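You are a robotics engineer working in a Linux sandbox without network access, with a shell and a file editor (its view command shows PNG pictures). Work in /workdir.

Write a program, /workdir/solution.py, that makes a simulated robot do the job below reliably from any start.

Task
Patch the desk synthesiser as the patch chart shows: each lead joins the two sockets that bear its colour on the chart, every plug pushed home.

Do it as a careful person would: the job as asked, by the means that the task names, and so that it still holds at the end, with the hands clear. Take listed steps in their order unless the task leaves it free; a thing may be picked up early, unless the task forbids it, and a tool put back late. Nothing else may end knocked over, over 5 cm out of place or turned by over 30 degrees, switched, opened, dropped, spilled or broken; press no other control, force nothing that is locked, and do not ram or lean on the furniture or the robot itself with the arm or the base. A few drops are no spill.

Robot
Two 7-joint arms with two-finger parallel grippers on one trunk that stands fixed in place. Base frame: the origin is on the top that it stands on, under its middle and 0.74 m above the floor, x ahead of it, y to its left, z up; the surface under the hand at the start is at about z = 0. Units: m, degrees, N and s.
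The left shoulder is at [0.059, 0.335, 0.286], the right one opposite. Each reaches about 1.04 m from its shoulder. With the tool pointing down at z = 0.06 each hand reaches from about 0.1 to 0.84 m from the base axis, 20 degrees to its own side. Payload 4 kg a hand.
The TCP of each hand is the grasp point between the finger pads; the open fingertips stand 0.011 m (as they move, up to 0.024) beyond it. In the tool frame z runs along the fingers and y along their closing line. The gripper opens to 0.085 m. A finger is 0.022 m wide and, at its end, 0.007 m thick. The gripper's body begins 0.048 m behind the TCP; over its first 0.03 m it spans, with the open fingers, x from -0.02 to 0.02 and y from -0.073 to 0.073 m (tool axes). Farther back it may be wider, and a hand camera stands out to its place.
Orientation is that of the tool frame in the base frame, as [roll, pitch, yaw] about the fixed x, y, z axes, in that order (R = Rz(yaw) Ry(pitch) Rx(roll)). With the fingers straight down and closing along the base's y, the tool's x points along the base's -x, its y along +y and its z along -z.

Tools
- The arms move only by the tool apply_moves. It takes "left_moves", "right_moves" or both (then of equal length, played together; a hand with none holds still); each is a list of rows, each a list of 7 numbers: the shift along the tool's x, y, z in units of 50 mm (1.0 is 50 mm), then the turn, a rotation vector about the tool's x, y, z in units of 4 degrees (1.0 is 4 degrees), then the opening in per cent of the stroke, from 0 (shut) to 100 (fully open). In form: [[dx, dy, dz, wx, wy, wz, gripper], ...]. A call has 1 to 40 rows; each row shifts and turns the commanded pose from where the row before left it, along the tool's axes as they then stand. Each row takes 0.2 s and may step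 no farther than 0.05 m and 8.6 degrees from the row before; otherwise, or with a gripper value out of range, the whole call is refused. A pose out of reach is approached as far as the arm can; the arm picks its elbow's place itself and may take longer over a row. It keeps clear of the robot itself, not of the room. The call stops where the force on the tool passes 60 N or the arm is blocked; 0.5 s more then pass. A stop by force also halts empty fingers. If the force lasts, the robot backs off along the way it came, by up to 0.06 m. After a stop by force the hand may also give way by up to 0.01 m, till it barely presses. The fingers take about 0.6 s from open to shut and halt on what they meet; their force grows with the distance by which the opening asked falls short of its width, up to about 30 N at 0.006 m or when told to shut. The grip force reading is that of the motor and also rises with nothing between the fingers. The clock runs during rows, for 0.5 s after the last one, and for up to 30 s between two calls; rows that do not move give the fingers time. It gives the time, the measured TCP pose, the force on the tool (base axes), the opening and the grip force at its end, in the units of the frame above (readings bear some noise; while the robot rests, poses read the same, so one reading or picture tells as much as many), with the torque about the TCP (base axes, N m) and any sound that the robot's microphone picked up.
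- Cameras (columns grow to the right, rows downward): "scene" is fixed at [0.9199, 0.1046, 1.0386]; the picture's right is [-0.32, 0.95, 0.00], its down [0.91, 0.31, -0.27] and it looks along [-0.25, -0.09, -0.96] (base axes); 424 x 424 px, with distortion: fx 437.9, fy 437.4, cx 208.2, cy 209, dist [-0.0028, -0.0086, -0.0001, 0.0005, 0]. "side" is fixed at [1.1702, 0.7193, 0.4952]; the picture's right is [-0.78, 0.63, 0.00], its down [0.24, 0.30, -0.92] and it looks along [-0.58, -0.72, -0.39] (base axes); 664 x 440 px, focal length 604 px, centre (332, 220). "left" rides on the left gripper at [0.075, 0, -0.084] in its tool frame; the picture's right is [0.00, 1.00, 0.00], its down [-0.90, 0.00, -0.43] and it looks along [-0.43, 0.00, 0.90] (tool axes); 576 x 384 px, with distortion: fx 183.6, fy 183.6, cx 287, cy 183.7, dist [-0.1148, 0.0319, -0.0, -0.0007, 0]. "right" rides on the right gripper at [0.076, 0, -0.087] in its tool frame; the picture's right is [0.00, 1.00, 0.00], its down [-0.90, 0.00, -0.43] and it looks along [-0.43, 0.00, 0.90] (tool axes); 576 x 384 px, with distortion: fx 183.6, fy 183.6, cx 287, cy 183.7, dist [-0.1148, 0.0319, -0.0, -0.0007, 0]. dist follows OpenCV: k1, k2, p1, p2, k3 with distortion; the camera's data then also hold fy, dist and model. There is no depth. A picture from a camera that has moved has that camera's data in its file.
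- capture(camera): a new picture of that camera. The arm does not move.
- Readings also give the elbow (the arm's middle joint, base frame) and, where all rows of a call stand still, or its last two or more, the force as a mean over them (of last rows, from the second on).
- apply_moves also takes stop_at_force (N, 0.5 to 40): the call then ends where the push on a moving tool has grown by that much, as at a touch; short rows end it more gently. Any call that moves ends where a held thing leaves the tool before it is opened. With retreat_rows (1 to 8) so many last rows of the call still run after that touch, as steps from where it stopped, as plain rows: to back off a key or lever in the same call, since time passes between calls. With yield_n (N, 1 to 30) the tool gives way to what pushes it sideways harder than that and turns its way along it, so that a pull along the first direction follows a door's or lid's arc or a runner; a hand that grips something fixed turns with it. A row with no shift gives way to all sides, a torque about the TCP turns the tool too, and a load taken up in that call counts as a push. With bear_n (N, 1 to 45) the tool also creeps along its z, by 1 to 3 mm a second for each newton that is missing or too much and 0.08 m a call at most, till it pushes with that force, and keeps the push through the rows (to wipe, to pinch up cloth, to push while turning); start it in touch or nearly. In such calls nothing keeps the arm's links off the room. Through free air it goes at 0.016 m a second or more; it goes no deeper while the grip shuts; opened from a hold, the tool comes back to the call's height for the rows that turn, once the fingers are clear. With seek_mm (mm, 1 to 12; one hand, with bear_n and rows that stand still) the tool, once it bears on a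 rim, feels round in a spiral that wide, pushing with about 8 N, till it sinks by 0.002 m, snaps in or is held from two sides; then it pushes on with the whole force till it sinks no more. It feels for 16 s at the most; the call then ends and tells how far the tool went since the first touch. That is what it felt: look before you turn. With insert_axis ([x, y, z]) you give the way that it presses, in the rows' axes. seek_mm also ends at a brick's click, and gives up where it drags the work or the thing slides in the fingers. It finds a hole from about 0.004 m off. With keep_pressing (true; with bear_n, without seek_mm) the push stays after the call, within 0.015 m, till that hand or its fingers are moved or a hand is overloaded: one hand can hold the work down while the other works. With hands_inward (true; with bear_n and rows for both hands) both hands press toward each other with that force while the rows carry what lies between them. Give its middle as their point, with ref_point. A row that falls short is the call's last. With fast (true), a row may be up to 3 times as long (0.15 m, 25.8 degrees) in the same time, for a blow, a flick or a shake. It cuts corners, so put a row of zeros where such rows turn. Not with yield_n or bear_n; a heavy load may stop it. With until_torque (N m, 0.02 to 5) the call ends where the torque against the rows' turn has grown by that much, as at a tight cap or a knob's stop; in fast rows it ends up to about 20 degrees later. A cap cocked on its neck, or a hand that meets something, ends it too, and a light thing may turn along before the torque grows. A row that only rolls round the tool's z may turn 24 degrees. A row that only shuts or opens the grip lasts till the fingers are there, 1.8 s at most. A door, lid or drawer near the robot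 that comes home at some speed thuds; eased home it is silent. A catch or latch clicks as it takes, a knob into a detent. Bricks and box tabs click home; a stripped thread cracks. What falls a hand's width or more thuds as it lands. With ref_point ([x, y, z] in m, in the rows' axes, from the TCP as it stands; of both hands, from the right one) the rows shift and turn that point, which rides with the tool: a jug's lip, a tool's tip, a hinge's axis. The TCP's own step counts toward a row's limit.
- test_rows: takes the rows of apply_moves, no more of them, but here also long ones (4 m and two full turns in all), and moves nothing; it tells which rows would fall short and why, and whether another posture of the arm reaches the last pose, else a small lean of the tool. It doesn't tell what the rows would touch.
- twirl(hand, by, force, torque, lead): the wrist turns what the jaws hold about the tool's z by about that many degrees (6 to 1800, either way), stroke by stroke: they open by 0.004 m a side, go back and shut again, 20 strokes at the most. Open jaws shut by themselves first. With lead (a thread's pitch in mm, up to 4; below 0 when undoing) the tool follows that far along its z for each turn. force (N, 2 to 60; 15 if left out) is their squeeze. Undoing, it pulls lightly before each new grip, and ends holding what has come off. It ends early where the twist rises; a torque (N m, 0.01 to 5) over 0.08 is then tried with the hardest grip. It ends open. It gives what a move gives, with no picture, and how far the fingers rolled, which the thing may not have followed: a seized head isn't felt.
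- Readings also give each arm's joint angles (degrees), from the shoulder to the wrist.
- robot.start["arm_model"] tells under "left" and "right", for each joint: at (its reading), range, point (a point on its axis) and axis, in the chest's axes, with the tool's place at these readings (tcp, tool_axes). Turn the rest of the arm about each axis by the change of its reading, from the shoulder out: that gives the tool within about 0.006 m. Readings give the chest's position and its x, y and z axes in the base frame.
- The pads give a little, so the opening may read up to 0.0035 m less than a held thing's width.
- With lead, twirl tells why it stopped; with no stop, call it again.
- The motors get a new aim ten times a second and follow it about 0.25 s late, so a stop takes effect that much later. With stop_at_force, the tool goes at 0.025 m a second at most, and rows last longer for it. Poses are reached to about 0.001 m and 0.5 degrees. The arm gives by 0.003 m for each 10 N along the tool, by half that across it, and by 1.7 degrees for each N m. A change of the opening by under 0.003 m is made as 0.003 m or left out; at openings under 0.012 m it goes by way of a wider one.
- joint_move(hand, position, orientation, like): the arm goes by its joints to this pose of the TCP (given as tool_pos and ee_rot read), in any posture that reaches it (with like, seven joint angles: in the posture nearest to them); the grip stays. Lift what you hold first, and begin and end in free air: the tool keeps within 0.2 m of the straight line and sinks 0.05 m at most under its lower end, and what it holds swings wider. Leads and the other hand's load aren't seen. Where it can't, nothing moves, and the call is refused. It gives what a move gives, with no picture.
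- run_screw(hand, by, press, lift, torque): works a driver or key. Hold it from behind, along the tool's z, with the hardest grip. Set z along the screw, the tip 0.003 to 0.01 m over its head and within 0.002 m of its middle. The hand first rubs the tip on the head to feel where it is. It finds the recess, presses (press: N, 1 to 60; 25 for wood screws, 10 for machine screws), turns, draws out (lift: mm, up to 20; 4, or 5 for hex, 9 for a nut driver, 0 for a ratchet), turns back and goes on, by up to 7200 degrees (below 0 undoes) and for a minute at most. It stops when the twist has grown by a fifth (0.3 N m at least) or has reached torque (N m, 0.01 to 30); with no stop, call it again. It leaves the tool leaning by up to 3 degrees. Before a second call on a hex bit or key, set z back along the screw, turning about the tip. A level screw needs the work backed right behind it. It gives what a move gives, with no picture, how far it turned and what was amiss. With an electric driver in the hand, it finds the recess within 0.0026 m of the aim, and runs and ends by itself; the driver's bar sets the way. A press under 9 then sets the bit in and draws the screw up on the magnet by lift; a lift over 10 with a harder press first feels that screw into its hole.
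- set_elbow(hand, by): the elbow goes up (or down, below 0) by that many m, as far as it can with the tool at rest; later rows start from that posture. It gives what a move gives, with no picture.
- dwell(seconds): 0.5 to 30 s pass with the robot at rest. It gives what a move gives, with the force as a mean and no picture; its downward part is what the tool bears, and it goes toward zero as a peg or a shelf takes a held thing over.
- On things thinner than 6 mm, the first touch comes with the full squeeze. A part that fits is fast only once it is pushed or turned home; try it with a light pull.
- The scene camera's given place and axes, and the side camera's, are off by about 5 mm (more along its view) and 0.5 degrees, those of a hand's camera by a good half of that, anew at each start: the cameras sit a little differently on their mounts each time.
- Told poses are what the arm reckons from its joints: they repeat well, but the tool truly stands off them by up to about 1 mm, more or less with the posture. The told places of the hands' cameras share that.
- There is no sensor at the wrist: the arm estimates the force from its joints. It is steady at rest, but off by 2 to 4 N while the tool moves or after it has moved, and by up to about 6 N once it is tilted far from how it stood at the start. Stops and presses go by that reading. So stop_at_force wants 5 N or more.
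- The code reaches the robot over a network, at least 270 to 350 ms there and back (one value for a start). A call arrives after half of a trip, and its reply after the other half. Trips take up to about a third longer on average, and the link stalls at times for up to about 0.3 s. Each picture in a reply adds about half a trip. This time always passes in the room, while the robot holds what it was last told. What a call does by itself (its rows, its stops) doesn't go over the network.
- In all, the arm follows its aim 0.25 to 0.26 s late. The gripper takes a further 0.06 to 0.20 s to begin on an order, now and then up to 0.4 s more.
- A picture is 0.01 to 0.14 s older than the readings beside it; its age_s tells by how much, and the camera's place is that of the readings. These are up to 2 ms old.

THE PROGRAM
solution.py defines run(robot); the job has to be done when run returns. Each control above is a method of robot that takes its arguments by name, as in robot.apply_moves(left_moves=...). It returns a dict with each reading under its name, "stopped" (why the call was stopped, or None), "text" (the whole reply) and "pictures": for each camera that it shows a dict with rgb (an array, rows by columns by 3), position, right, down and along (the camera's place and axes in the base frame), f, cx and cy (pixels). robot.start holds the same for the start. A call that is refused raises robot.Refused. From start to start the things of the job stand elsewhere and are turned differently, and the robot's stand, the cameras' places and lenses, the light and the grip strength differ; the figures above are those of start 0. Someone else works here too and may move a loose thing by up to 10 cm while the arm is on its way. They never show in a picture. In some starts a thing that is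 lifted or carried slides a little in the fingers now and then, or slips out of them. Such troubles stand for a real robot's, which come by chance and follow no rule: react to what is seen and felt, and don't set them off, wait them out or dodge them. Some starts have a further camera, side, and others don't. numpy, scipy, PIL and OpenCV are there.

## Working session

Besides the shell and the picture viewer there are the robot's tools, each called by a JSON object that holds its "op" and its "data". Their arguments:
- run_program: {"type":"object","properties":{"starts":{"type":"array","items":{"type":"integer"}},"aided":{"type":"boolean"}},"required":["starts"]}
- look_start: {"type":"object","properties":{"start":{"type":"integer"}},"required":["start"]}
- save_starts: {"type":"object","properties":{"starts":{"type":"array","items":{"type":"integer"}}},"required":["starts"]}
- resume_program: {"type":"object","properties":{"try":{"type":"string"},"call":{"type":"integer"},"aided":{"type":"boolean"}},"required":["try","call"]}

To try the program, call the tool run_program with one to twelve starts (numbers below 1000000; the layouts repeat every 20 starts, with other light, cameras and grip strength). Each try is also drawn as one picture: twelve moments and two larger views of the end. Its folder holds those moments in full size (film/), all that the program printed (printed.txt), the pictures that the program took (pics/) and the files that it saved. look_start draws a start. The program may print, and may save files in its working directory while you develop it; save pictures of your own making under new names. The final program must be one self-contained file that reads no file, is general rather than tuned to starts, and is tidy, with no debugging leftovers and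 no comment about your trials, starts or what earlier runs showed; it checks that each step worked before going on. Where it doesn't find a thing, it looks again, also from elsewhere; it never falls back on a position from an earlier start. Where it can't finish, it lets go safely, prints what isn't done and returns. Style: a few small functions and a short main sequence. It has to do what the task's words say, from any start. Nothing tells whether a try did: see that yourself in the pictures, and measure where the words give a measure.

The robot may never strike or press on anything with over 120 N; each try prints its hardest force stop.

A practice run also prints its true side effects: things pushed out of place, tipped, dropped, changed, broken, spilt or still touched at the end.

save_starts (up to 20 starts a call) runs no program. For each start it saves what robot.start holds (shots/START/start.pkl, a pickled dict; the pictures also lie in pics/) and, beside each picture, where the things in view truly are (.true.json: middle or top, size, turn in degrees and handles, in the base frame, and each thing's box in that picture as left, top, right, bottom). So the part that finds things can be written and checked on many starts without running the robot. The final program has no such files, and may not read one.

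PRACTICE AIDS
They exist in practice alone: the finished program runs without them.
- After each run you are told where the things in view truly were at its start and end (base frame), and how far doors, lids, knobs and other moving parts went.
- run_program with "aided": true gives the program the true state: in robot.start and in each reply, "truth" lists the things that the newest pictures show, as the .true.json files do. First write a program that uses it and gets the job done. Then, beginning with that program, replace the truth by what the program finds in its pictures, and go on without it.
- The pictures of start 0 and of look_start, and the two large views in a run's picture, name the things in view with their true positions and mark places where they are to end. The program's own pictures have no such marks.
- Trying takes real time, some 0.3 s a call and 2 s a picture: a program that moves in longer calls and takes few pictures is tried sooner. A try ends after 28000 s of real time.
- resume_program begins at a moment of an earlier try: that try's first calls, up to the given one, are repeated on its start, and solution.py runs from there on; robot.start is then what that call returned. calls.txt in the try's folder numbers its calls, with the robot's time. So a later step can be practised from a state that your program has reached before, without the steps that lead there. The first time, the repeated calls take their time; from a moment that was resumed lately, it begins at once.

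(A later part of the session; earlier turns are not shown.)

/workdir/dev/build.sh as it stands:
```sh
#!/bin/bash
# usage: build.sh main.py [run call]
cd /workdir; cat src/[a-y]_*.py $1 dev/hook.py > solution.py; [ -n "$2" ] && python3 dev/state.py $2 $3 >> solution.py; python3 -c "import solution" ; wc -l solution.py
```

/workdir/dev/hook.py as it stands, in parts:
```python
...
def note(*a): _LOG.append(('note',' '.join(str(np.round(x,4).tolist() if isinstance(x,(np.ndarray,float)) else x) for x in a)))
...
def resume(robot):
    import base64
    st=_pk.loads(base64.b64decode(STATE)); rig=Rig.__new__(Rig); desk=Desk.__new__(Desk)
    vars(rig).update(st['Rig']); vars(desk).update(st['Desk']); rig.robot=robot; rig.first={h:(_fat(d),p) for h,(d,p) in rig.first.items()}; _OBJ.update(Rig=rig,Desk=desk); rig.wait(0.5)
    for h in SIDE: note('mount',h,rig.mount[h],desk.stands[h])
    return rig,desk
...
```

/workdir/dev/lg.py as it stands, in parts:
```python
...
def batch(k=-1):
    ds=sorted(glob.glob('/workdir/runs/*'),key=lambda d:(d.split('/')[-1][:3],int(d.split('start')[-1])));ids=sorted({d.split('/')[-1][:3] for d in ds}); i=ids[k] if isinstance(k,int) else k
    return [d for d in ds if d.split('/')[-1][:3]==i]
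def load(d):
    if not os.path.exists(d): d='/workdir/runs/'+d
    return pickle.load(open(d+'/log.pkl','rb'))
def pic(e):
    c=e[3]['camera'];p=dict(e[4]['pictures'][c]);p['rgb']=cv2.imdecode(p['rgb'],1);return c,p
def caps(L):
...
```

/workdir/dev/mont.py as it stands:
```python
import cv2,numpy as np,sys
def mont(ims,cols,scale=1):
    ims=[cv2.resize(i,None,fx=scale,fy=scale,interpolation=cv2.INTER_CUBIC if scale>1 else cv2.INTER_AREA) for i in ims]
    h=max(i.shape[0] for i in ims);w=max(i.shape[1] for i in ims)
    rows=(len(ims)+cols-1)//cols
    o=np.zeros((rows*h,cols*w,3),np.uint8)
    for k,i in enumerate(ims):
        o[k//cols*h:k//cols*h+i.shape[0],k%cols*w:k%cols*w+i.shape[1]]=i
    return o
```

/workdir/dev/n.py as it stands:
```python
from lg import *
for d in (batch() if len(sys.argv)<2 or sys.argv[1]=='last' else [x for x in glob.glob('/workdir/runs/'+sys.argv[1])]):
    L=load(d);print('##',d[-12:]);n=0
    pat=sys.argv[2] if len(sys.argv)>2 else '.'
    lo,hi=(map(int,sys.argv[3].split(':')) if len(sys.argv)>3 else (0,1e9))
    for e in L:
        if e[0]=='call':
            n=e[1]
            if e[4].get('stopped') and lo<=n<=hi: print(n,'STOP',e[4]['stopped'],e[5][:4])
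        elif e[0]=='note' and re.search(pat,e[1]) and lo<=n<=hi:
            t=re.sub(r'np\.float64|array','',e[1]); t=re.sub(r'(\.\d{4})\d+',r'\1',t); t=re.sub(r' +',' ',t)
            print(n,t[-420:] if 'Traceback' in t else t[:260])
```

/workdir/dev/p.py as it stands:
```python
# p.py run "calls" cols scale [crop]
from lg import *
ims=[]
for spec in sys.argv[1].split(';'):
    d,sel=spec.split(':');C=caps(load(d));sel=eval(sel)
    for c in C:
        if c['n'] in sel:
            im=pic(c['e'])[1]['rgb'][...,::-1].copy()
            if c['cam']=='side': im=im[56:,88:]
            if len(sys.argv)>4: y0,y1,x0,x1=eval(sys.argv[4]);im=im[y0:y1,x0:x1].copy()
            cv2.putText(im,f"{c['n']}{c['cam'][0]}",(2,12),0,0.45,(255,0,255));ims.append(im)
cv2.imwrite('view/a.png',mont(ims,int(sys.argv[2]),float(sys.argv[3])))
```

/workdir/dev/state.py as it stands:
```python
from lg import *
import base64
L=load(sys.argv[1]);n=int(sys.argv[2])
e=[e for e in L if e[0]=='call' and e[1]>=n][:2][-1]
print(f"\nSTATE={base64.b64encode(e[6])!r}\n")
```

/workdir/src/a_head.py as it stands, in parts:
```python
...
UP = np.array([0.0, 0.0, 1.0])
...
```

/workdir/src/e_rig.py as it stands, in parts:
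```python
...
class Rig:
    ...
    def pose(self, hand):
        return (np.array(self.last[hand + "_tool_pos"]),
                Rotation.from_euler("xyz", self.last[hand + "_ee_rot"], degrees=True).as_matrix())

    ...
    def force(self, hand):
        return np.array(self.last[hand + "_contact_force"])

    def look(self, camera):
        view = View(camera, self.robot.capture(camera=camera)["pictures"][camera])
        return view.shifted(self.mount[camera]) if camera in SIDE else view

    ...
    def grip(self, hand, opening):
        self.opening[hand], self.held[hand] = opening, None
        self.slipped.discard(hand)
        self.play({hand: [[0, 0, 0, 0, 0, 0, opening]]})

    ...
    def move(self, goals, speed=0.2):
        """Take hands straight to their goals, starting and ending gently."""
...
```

View /workdir/view/a.png

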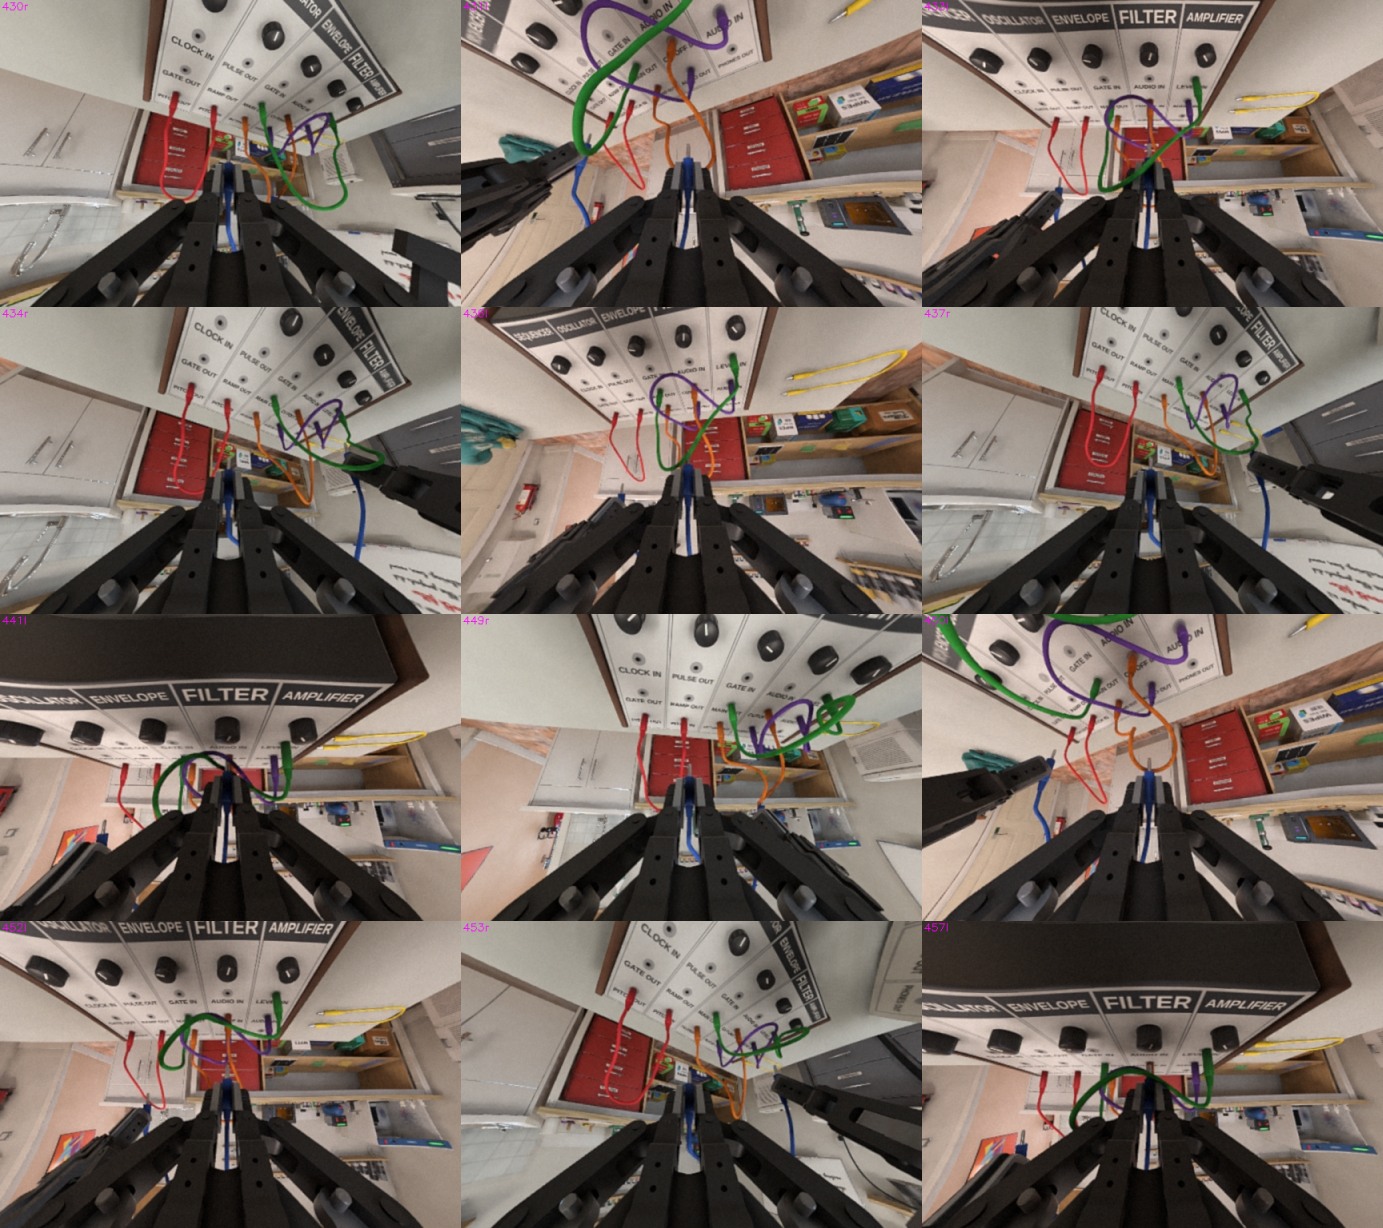

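{"op": "resume_program", "data": {"try": "021_start7", "call": 480, "aided": true}}

```text
start 7: the program ran to its end; ended at 937 s after 31 calls; force stops 0; side effects: patch blue a is still touched; patch green lead is still touched; patch purple lead is still touched; picture: runs/022_start7/film.png
truly, at the start (base frame, m): red patch lead middle [0.302, -0.282, 0.002]; red plug middle [0.356, -0.208, 0.005], turned 166.0 degrees; red plug middle [0.315, -0.192, 0.005], turned 159.0 degrees; yellow patch lead middle [0.578, 0.345, 0.002]; yellow plug middle [0.611, 0.26, 0.005], turned -164.0 degrees; yellow plug middle [0.568, 0.254, 0.005], turned -168.0 degrees; blue patch lead middle [0.463, -0.286, 0.002]; blue plug middle [0.481, -0.197, 0.005], turned -3.0 degrees; blue plug middle [0.437, -0.199, 0.005], turned -174.0 degrees; green patch lead middle [0.399, 0.324, 0.002]; green plug middle [0.421, 0.235, 0.005], turned -178.0 degrees; green plug middle [0.377, 0.235, 0.005], turned -98.0 degrees; orange patch lead middle [0.528, -0.325, 0.002]; orange plug middle [0.577, -0.248, 0.005], turned 165.0 degrees; orange plug middle [0.535, -0.235, 0.005], turned 163.0 degrees; purple patch lead middle [0.466, 0.322, 0.002]
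truly, at the end (base frame, m): red patch lead middle [0.588, -0.073, 0.139]; red plug middle [0.558, -0.102, 0.063], turned -130.0 degrees; red plug middle [0.558, -0.047, 0.063], turned 173.0 degrees; yellow patch lead middle [0.578, 0.345, 0.002]; yellow plug middle [0.611, 0.26, 0.005], turned -164.0 degrees; yellow plug middle [0.568, 0.254, 0.005], turned -168.0 degrees; blue patch lead middle [0.492, 0.019, 0.179]; blue plug middle [0.494, -0.064, 0.154], turned 11.0 degrees; blue plug middle [0.477, 0.063, 0.065], turned -163.0 degrees; green patch lead middle [0.455, 0.053, 0.115]; green plug middle [0.477, 0.118, 0.063], turned 113.0 degrees; green plug middle [0.518, 0.008, 0.064], turned -4.0 degrees; orange patch lead middle [0.54, 0.051, 0.143]; orange plug middle [0.559, 0.008, 0.063], turned 29.0 degrees; orange plug middle [0.518, 0.063, 0.063], turned -163.0 degrees; purple patch lead middle [0.484, 0.067, 0.104]
```

```bash
cd /workdir; python3 dev/n.py 022_start7 force; python3 dev/p.py "022_start7:list(range(0,14))+list(range(26,32))" 4 0.7; python3 - <<'E'
import sys;sys.path.insert(0,'dev')
from lg import *
L=load('022_start7')
for e in L:
    if e[0]=='call' and e[4].get('truth') and e[2]=='capture' and e[3]['camera']=='side':
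        print(e[1],[(t['name'],t['centre'],t['tilt']) for t in e[4]['truth'] if 'plug' in t['name'] and t['centre'][2]>0.05])
E
```

```text
## s/022_start7
7 force [2.1, 0.6, -2.5]
12 force [1.7, -0.2, 0.4]
17 force [2.2, -0.5, -1.3]
22 force [3.9, 3.0, -2.1]
27 force [8.1, 1.8, -2.8]
5 [('red plug', [0.558, -0.102, 0.063], 0), ('red plug', [0.558, -0.047, 0.063], 0), ('blue plug', [0.494, -0.064, 0.154], 4), ('blue plug', [0.478, 0.063, 0.065], 1), ('green plug', [0.477, 0.118, 0.063], 0), ('green plug', [0.518, 0.008, 0.064], 0), ('orange plug', [0.559, 0.008, 0.063], 0), ('orange plug', [0.518, 0.063, 0.063], 0)]
11 [('red plug', [0.558, -0.102, 0.063], 0), ('red plug', [0.558, -0.047, 0.063], 0), ('blue plug', [0.494, -0.064, 0.154], 4), ('blue plug', [0.478, 0.063, 0.065], 1), ('green plug', [0.477, 0.118, 0.063], 1), ('green plug', [0.518, 0.008, 0.064], 0), ('orange plug', [0.559, 0.008, 0.063], 0), ('orange plug', [0.518, 0.063, 0.063], 0)]
16 [('red plug', [0.558, -0.102, 0.063], 0), ('red plug', [0.558, -0.047, 0.063], 0), ('blue plug', [0.494, -0.064, 0.154], 4), ('blue plug', [0.477, 0.063, 0.065], 1), ('green plug', [0.477, 0.118, 0.063], 1), ('green plug', [0.518, 0.008, 0.064], 1), ('orange plug', [0.559, 0.008, 0.063], 0), ('orange plug', [0.518, 0.063, 0.063], 0)]
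21 [('red plug', [0.558, -0.102, 0.063], 0), ('red plug', [0.558, -0.047, 0.063], 0), ('blue plug', [0.494, -0.064, 0.154], 4), ('blue plug', [0.477, 0.063, 0.065], 1), ('green plug', [0.477, 0.118, 0.063], 1), ('green plug', [0.518, 0.008, 0.064], 1), ('orange plug', [0.559, 0.008, 0.063], 0), ('orange plug', [0.518, 0.063, 0.063], 0)]
26 [('red plug', [0.558, -0.102, 0.063], 0), ('red plug', [0.558, -0.047, 0.063], 0), ('blue plug', [0.494, -0.064, 0.154], 4), ('blue plug', [0.477, 0.063, 0.065], 1), ('green plug', [0.477, 0.118, 0.063], 1), ('green plug', [0.518, 0.008, 0.064], 1), ('orange plug', [0.559, 0.008, 0.063], 0), ('orange plug', [0.518, 0.063, 0.063], 0)]
31 [('red plug', [0.558, -0.102, 0.063], 0), ('red plug', [0.558, -0.047, 0.063], 0), ('blue plug', [0.494, -0.064, 0.154], 4), ('blue plug', [0.477, 0.063, 0.065], 1), ('green plug', [0.477, 0.118, 0.063], 1), ('green plug', [0.518, 0.008, 0.064], 1), ('orange plug', [0.559, 0.008, 0.063], 0), ('orange plug', [0.518, 0.063, 0.063], 0)]
```

View /workdir/view/a.png

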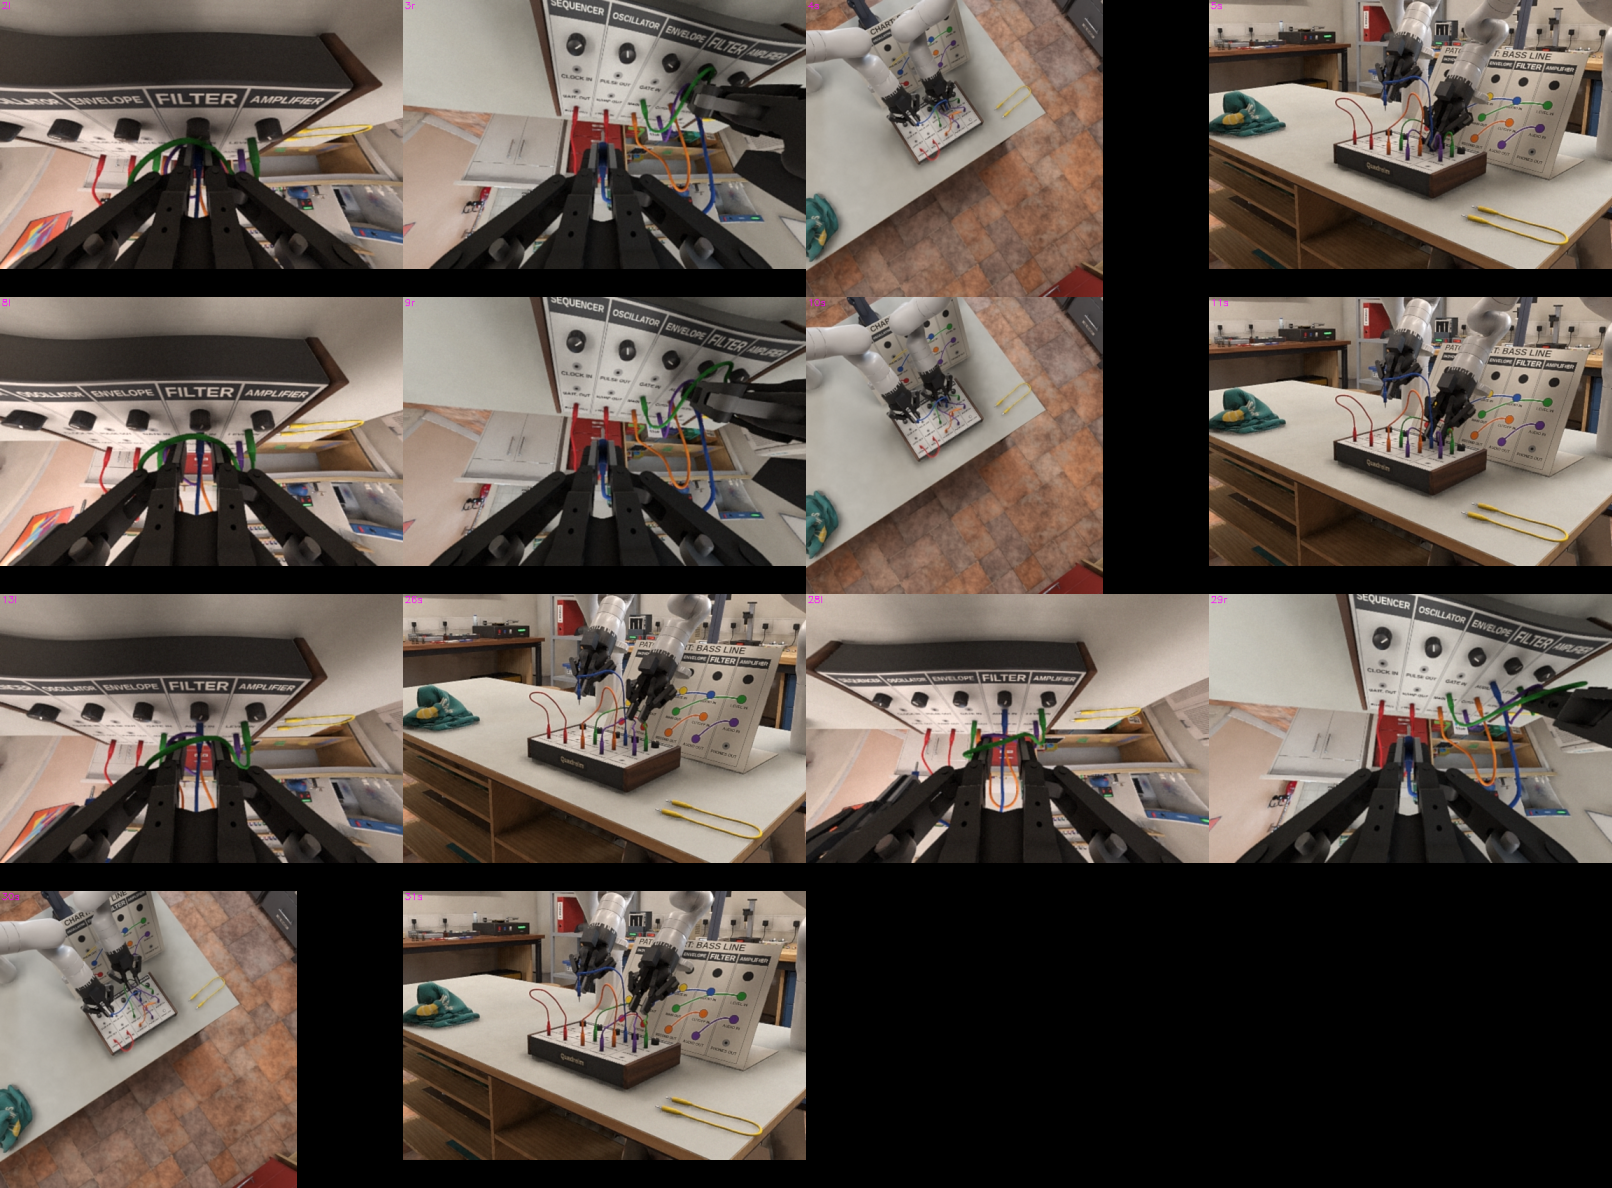

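```bash
cd /workdir; python3 - <<'E'
import sys;sys.path.insert(0,'dev')
from lg import *
C={c['n']:c for c in caps(load('022_start7'))}
def cr(n,y0,y1,x0,x1,s): return cv2.resize((np.clip((pic(C[n]['e'])[1]['rgb'][y0:y1,x0:x1,::-1]/255.)**0.6,0,1)*255).astype(np.uint8),None,fx=s,fy=s,interpolation=cv2.INTER_CUBIC)
r1=np.hstack([cr(n,170,290,210,370,2.5) for n in (13,18,23,28)])
r2=np.hstack([cr(n,80,200,416,576,2.5) for n in (14,19,24,29)])
r3=np.hstack([cr(n,180,276,360,488,3.125) for n in (16,21,26,31)])
cv2.imwrite('view/a.png',np.vstack([r1,r2,r3]))
E
```

```text
(no output)
```

View /workdir/view/a.png

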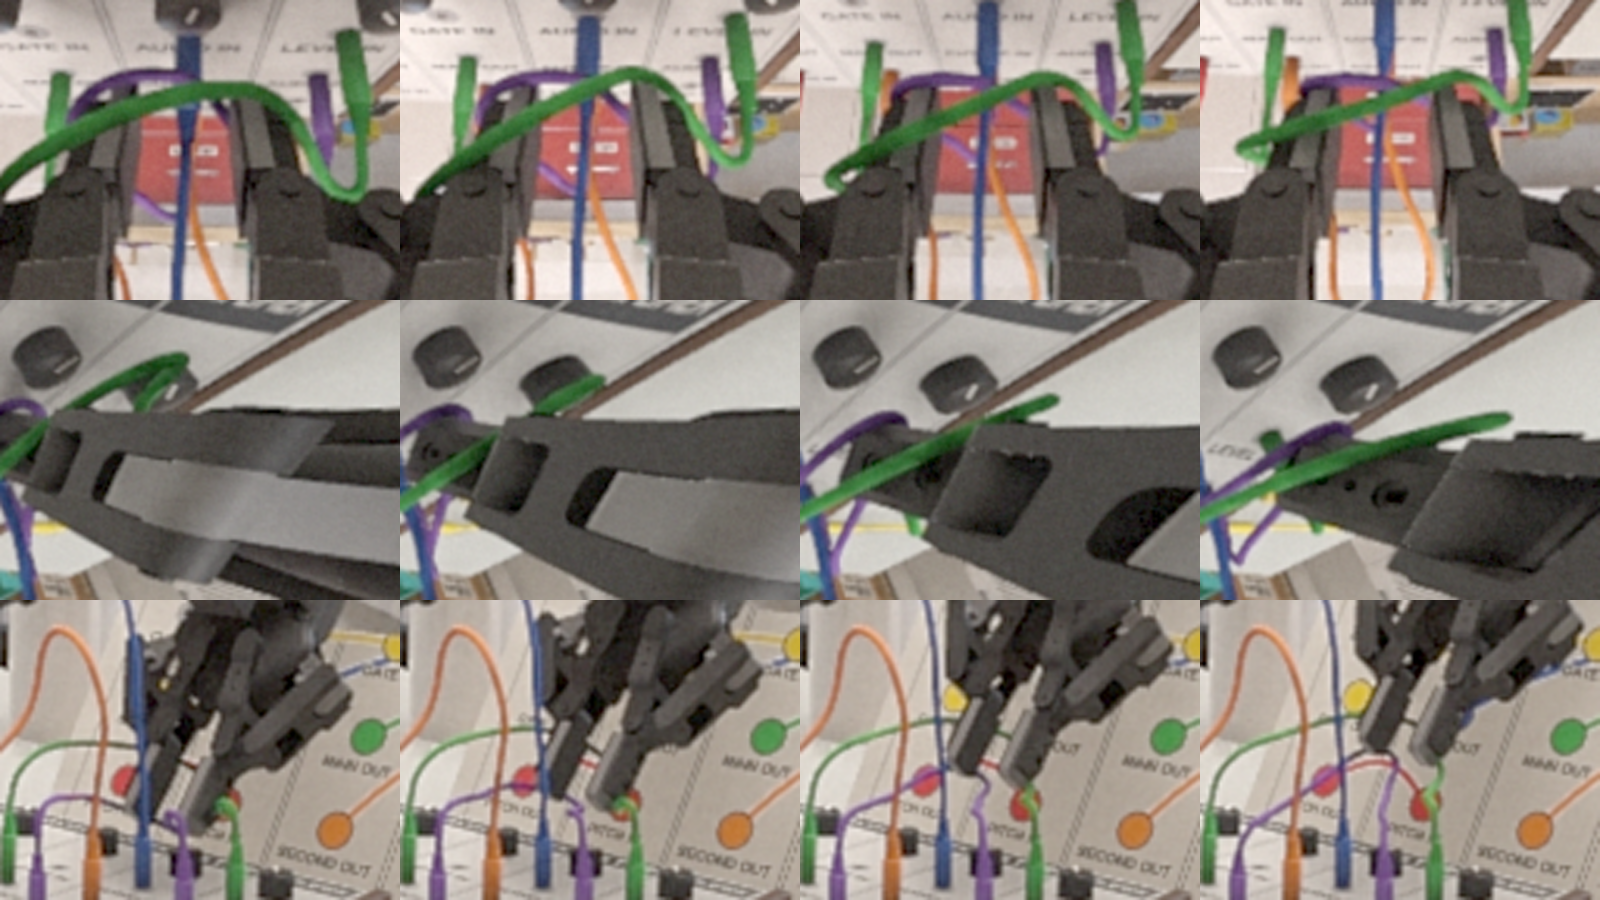

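```bash
cd /workdir; cat > dev/x2.py <<'E'
from lg import *
for d in (batch() if len(sys.argv)<2 else sorted(glob.glob('/workdir/runs/'+sys.argv[1]))):
    L=load(d);print('##',d[-12:]);col=None;cur=None
    for e in L:
        if e[0]=='note':
            t=e[1]
            if t.startswith('====='): col=t.split()[1]
            if t.startswith('aim'):
                if cur: print(cur)
                cur=f"{col:7s}{t.split()[1][0]} "
            if t.startswith('probe'):
                m=re.findall(r'\[(.*?)\]',t); last=m[1]; cur+='.'
                if eval(m[1])[2]<-1.2: cur+=f' hit({m[1]}) '
            if t.startswith('push'):
                m=re.findall(r'\[(.*?)\]',t); cur+=f" {-eval(m[0])[2]:.1f}/{eval(m[1])[2]:.0f}"+('*' if 'True' in t else '')
            if t.startswith('TROUBLE') and cur: cur+=' !!'+t[14:40]
        elif e[0]=='call' and cur and 'close_on_plug' in e[5] and 'push_home' in e[5]: cur+=' |'
    print(cur)
E
python3 dev/x2.py '021_*'
```

```text
## s/021_start0
purple l . hit(0.1, 0.0, -2.7)  0.9/7 !!the pin sticks at the sock
purple l . hit(0.2, -0.4, -2.6)  1.1/7 !!the pin sticks at the sock
purple l . hit(0.1, -0.2, -2.9)  2.6/7 | -0.1/6 1.1/9 1.8/12 2.8/17 3.3/21 7.3/18*
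purple r .......... hit(1.9, -0.0, -2.9)  1.2/4 3.7/4 4.7/7 | 0.1/4 0.6/8 1.0/11 1.9/12 2.4/15 5.9/14*
red    l . hit(-1.1, 0.2, -2.3)  1.2/7 !!the pin sticks at the sock
red    l . hit(-1.2, 0.8, -2.6)  1.2/7 !!the pin sticks at the sock
red    l . hit(-0.5, 0.8, -2.6)  1.4/6 3.9/6 4.8/10 | 0.1/5 0.1/9 0.5/13 1.2/16 1.7/18 2.2/22 6.2/20*
red    r . hit(-0.1, 0.4, -3.1)  1.1/7 !!the pin sticks at the sock
red    r . hit(-0.4, 0.4, -3.5)  2.5/3 4.3/7 | -0.0/5 0.3/8 1.0/10 2.1/15 6.3/13*
orange l .. hit(0.4, 0.6, -3.3)  2.9/2 4.5/7 | 0.1/6 0.5/9 4.0/9*
orange r .. hit(1.4, -0.0, -3.1)  2.2/4 3.8/5 4.9/8 | -0.0/5 0.2/9 0.8/12 1.8/15 4.4/16 5.8/17*
green  l . hit(0.6, -0.0, -3.1)  3.0/5 3.9/8 | 0.1/7 0.6/10 1.7/14 5.6/12*
green  r .. hit(0.9, 0.2, -3.9)  2.9/2 4.2/5 5.3/7 | 0.3/4 0.4/7 3.2/7 4.9/8*
blue   l ........ hit(0.9, -0.7, -2.6)  3.0/4 4.0/8 | 0.1/6 0.7/10 1.5/14 5.4/12*
blue   r .. hit(0.3, 0.2, -3.1)  3.2/3 3.9/5 4.8/8 | -0.0/5 0.2/9 0.5/12 4.5/11*
yellow l . hit(-0.7, 0.6, -3.2)  2.4/5 4.0/7 | -0.0/5 0.6/9 1.5/12 2.2/15 3.1/18 3.3/23 3.4/26 5.6/28 5.7/32 5.9/37 5.9/42 6.0/47 !!the plug does not snap in 
yellow l . hit(-1.6, 0.5, -3.0)  2.9/4 4.2/6 | 0.1/4 0.6/8 1.4/12 2.1/15 2.8/19 3.0/23 3.3/28 3.6/31 7.3/30 !!the plug does not snap in 
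yellow l .. 3.2/5 6.3/6 7.1/9 | -0.0/6 0.4/10 1.4/14 1.8/18 2.3/21 2.6/25 2.8/30 5.2/31*
yellow r . hit(0.2, 0.5, -3.3)  2.9/3 3.6/5 4.5/9 | -0.0/4 0.1/8 0.7/11 3.6/12 5.4/14*
## /021_start15
None
## s/021_start2
purple l . hit(0.1, -0.6, -3.2)  3.2/3 4.3/6 5.8/9 | -0.0/8 1.5/11 4.4/12*
purple r .. hit(0.0, -0.1, -2.6)  2.5/5 3.8/7 | -0.0/5 0.9/7 1.7/10 3.1/12 6.1/12*
red    l . hit(0.2, 0.2, -3.1)  2.6/2 4.0/5 4.7/10 | -0.0/6 0.2/10 2.8/8 4.8/12*
red    r . hit(-0.4, 0.3, -4.1)  1.3/6 | 0.1/6 2.5/4 2.5/9 2.9/13 3.4/16 3.9/19 5.3/21 8.6/22*
orange l . hit(-0.4, -0.3, -3.0)  2.5/5 3.8/8 | -0.0/6 0.7/9 1.3/13 1.9/16 5.4/17*
orange r ... hit(1.0, 0.3, -2.3)  0.9/4 3.7/5 5.1/8 | 0.1/4 0.1/9 0.8/12 1.2/14 4.6/14*
green  l . hit(-0.3, 0.4, -3.7)  1.9/7 | 1.2/7 2.5/10 5.3/10 7.0/14*
green  r . hit(0.7, 0.3, -2.3)  2.3/5 3.6/8 | -0.0/4 0.5/9 1.2/12 1.7/14 2.6/18 6.0/15*
blue   l ...... hit(1.1, -0.6, -3.3)  2.6/6 4.0/9 | -0.0/6 0.6/9 4.1/12*
blue   r ... hit(1.1, 0.2, -3.9)  2.9/4 3.8/8 | 0.1/5 1.5/8 2.7/9 5.9/9*
yellow l .. hit(0.6, 0.0, -3.5)  2.4/3 3.9/6 4.9/9 | 0.1/5 0.2/11 0.9/14 3.8/15*
yellow r . hit(-0.6, 0.0, -4.4)  2.5/3 4.1/5 5.6/8 | 0.1/6 1.8/8 4.1/8*
## s/021_start7
purple l . hit(0.7, -0.2, -4.1)  2.1/6 3.3/8 | -0.0/6 0.9/11 2.0/14 4.7/16*
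purple r .. hit(1.3, 0.7, -3.4)  1.6/4 3.4/4 4.5/8 | 0.1/5 0.2/9 1.5/12 3.0/14 4.9/15*
red    l . hit(-0.5, 0.3, -3.1)  1.1/4 3.9/5 4.7/8 | 0.1/6 0.3/10 0.7/12 1.7/16 5.6/14*
red    r . hit(-0.2, 0.9, -3.6)  2.5/4 4.3/5 5.3/9 | -0.0/6 0.4/11 2.3/12 4.7/12*
orange l . hit(0.0, -0.4, -3.2)  2.2/6 3.9/9 | -0.0/6 1.1/10 1.7/14 2.9/17 6.5/17*
orange r . hit(-0.2, 0.3, -3.3)  1.2/6 !!the pin sticks at the sock
orange r . hit(0.6, 0.7, -3.1)  1.7/7 !!the pin sticks at the sock
orange r . hit(0.5, 0.3, -3.6)  1.2/5 4.3/7 | -0.0/5 0.4/9 1.5/12 2.3/16 6.2/13*
green  l . hit(0.4, -0.5, -3.2)  3.1/4 4.3/7 | 0.1/6 1.0/11 1.8/15 6.3/12*
green  r .. hit(0.8, 0.2, -3.8)  3.2/3 4.2/6 | 0.1/6 1.3/9 4.6/10*
blue   l . hit(-0.4, -0.2, -3.4)  0.9/7 !!the pin sticks at the sock
blue   l ..... hit(1.2, -1.7, -3.7)  2.1/7 | 0.3/6 1.2/10 1.8/14 2.5/17 5.1/19 5.4/25 5.4/31*
blue   r .................... !!the pin does not find its 
blue   r ........... hit(1.7, -1.1, -1.3)  !!the pin sticks at the sock !!the plug sits badly in the !!a hand did not get where i !!a hand did not get where i
yellow l .................. hit(-0.5, 2.3, -1.4)  0.1/8 !!the pin sticks at the sock !!the plug sits badly in the
yellow l .................... !!the pin does not find its 
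yellow l .................... !!the pin does not find its 
yellow l  !!the plug has slid in the l
yellow l .................... !!the pin does not find its 
```

```bash
cd /workdir; python3 dev/p.py "021_start0:[600,601,603,604,608,636,637,644,674,702,720,721,722,726,732]" 3 0.9
```

```text
(no output)
```

View /workdir/view/a.png

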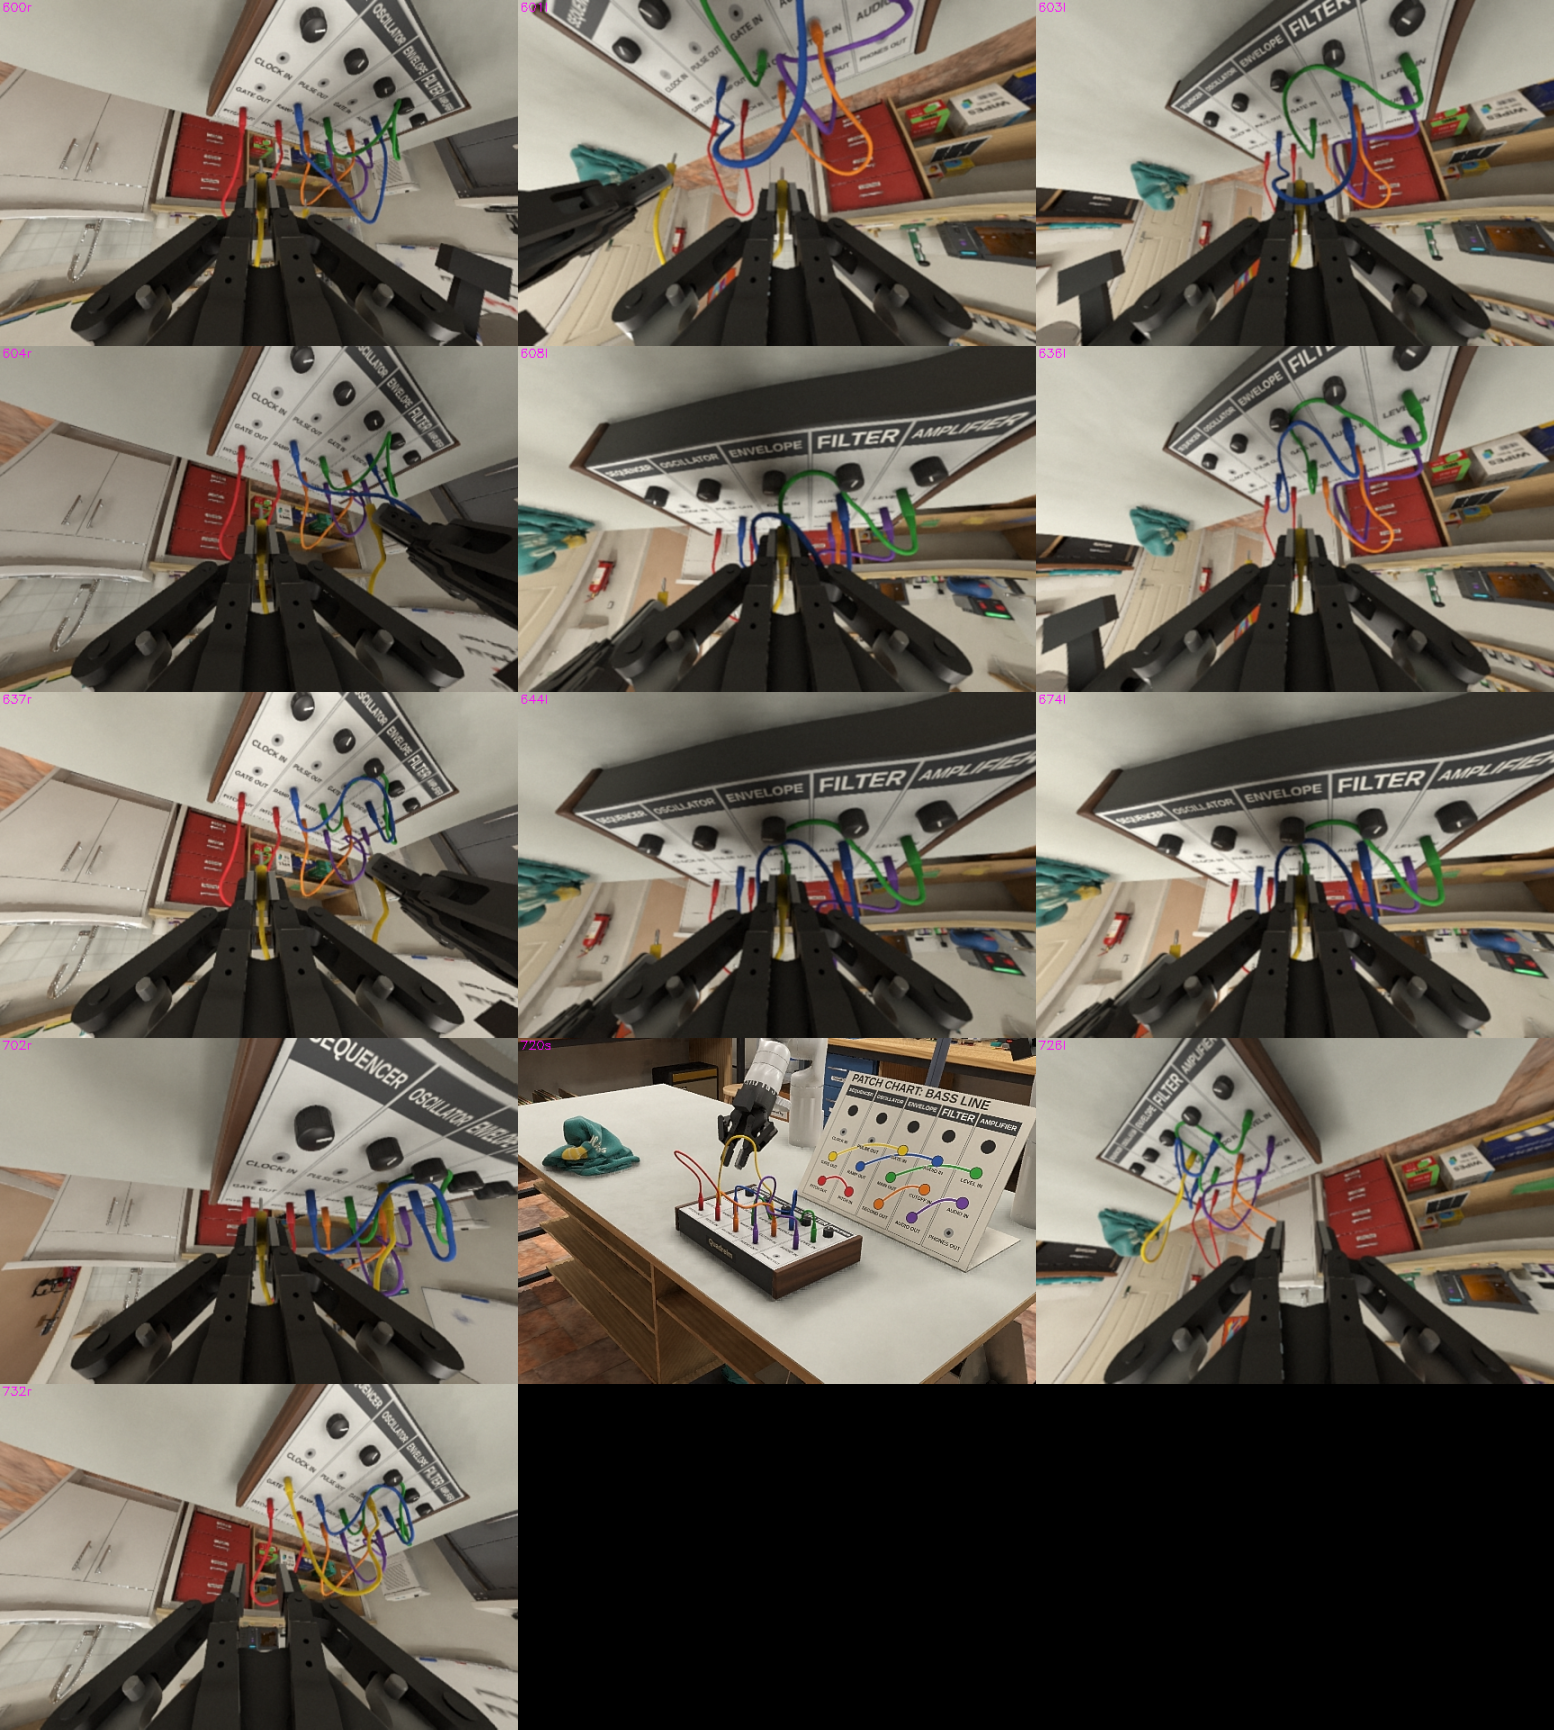

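```bash
cd /workdir; cat > dev/m7.py <<'E'
def run(robot):
    rig,desk=resume(robot)
    rig.grip('left',30)
    p,a=rig.pose('left')
    rig.move({'left':(p-0.035*a[:,2],a)},0.1)
    note('force',rig.force('left'))
    for k in range(7):
        p,a=rig.pose('left')
        rig.move({'left':(p+0.018*UP,a)},0.1)
        note('force',rig.force('left'))
        rig.look('side'); rig.look('left')
E
dev/build.sh dev/m7.py 021_start7 479
```

```text
1267 solution.py
```

{"op": "resume_program", "data": {"try": "021_start7", "call": 480, "aided": true}}

```text
start 7: the program ran to its end; ended at 936 s after 24 calls; force stops 0; side effects: patch blue a is still touched; picture: runs/023_start7/film.png
truly, at the start (base frame, m): red patch lead middle [0.302, -0.282, 0.002]; red plug middle [0.356, -0.208, 0.005], turned 166.0 degrees; red plug middle [0.315, -0.192, 0.005], turned 159.0 degrees; yellow patch lead middle [0.578, 0.345, 0.002]; yellow plug middle [0.611, 0.26, 0.005], turned -164.0 degrees; yellow plug middle [0.568, 0.254, 0.005], turned -168.0 degrees; blue patch lead middle [0.463, -0.286, 0.002]; blue plug middle [0.481, -0.197, 0.005], turned -3.0 degrees; blue plug middle [0.437, -0.199, 0.005], turned -174.0 degrees; green patch lead middle [0.399, 0.324, 0.002]; green plug middle [0.421, 0.235, 0.005], turned -178.0 degrees; green plug middle [0.377, 0.235, 0.005], turned -98.0 degrees; orange patch lead middle [0.528, -0.325, 0.002]; orange plug middle [0.577, -0.248, 0.005], turned 165.0 degrees; orange plug middle [0.535, -0.235, 0.005], turned 163.0 degrees; purple patch lead middle [0.466, 0.322, 0.002]
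truly, at the end (base frame, m): red patch lead middle [0.588, -0.073, 0.139]; red plug middle [0.558, -0.102, 0.063], turned -130.0 degrees; red plug middle [0.558, -0.047, 0.063], turned 173.0 degrees; yellow patch lead middle [0.578, 0.345, 0.002]; yellow plug middle [0.611, 0.26, 0.005], turned -164.0 degrees; yellow plug middle [0.568, 0.254, 0.005], turned -168.0 degrees; blue patch lead middle [0.492, 0.019, 0.179]; blue plug middle [0.494, -0.064, 0.154], turned 11.0 degrees; blue plug middle [0.477, 0.063, 0.065], turned -163.0 degrees; green patch lead middle [0.465, 0.046, 0.107]; green plug middle [0.478, 0.118, 0.063], turned 114.0 degrees; green plug middle [0.518, 0.008, 0.064], turned -4.0 degrees; orange patch lead middle [0.54, 0.051, 0.143]; orange plug middle [0.559, 0.008, 0.063], turned 28.0 degrees; orange plug middle [0.518, 0.063, 0.063], turned -163.0 degrees; purple patch lead middle [0.499, 0.066, 0.124]
```

```bash
cd /workdir; python3 dev/n.py last force; python3 - <<'E'
import sys;sys.path.insert(0,'dev')
from lg import *
C=caps(load(batch()[0]))
def cr(c,y0,y1,x0,x1,s): return cv2.resize((np.clip((pic(c['e'])[1]['rgb'][y0:y1,x0:x1,::-1]/255.)**0.6,0,1)*255).astype(np.uint8),None,fx=s,fy=s,interpolation=cv2.INTER_CUBIC)
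r1=np.hstack([cr(c,130,290,210,370,1.5) for c in C if c['cam']=='left'])
r3=np.hstack([cr(c,120,280,340,500,1.5) for c in C if c['cam']=='side'])
cv2.imwrite('view/a.png',np.vstack([r1,r3]))
E
```

```text
## s/023_start7
3 force [2.7, 0.7, -2.1]
4 force [0.6, 1.2, -1.7]
7 force [-0.4, -0.5, -0.4]
10 force [0.8, 0.0, -2.6]
13 force [2.6, 1.9, -2.7]
16 force [7.1, 4.6, -5.7]
19 force [-0.1, 0.2, -1.9]
22 force [-0.1, -0.8, -0.4]
```

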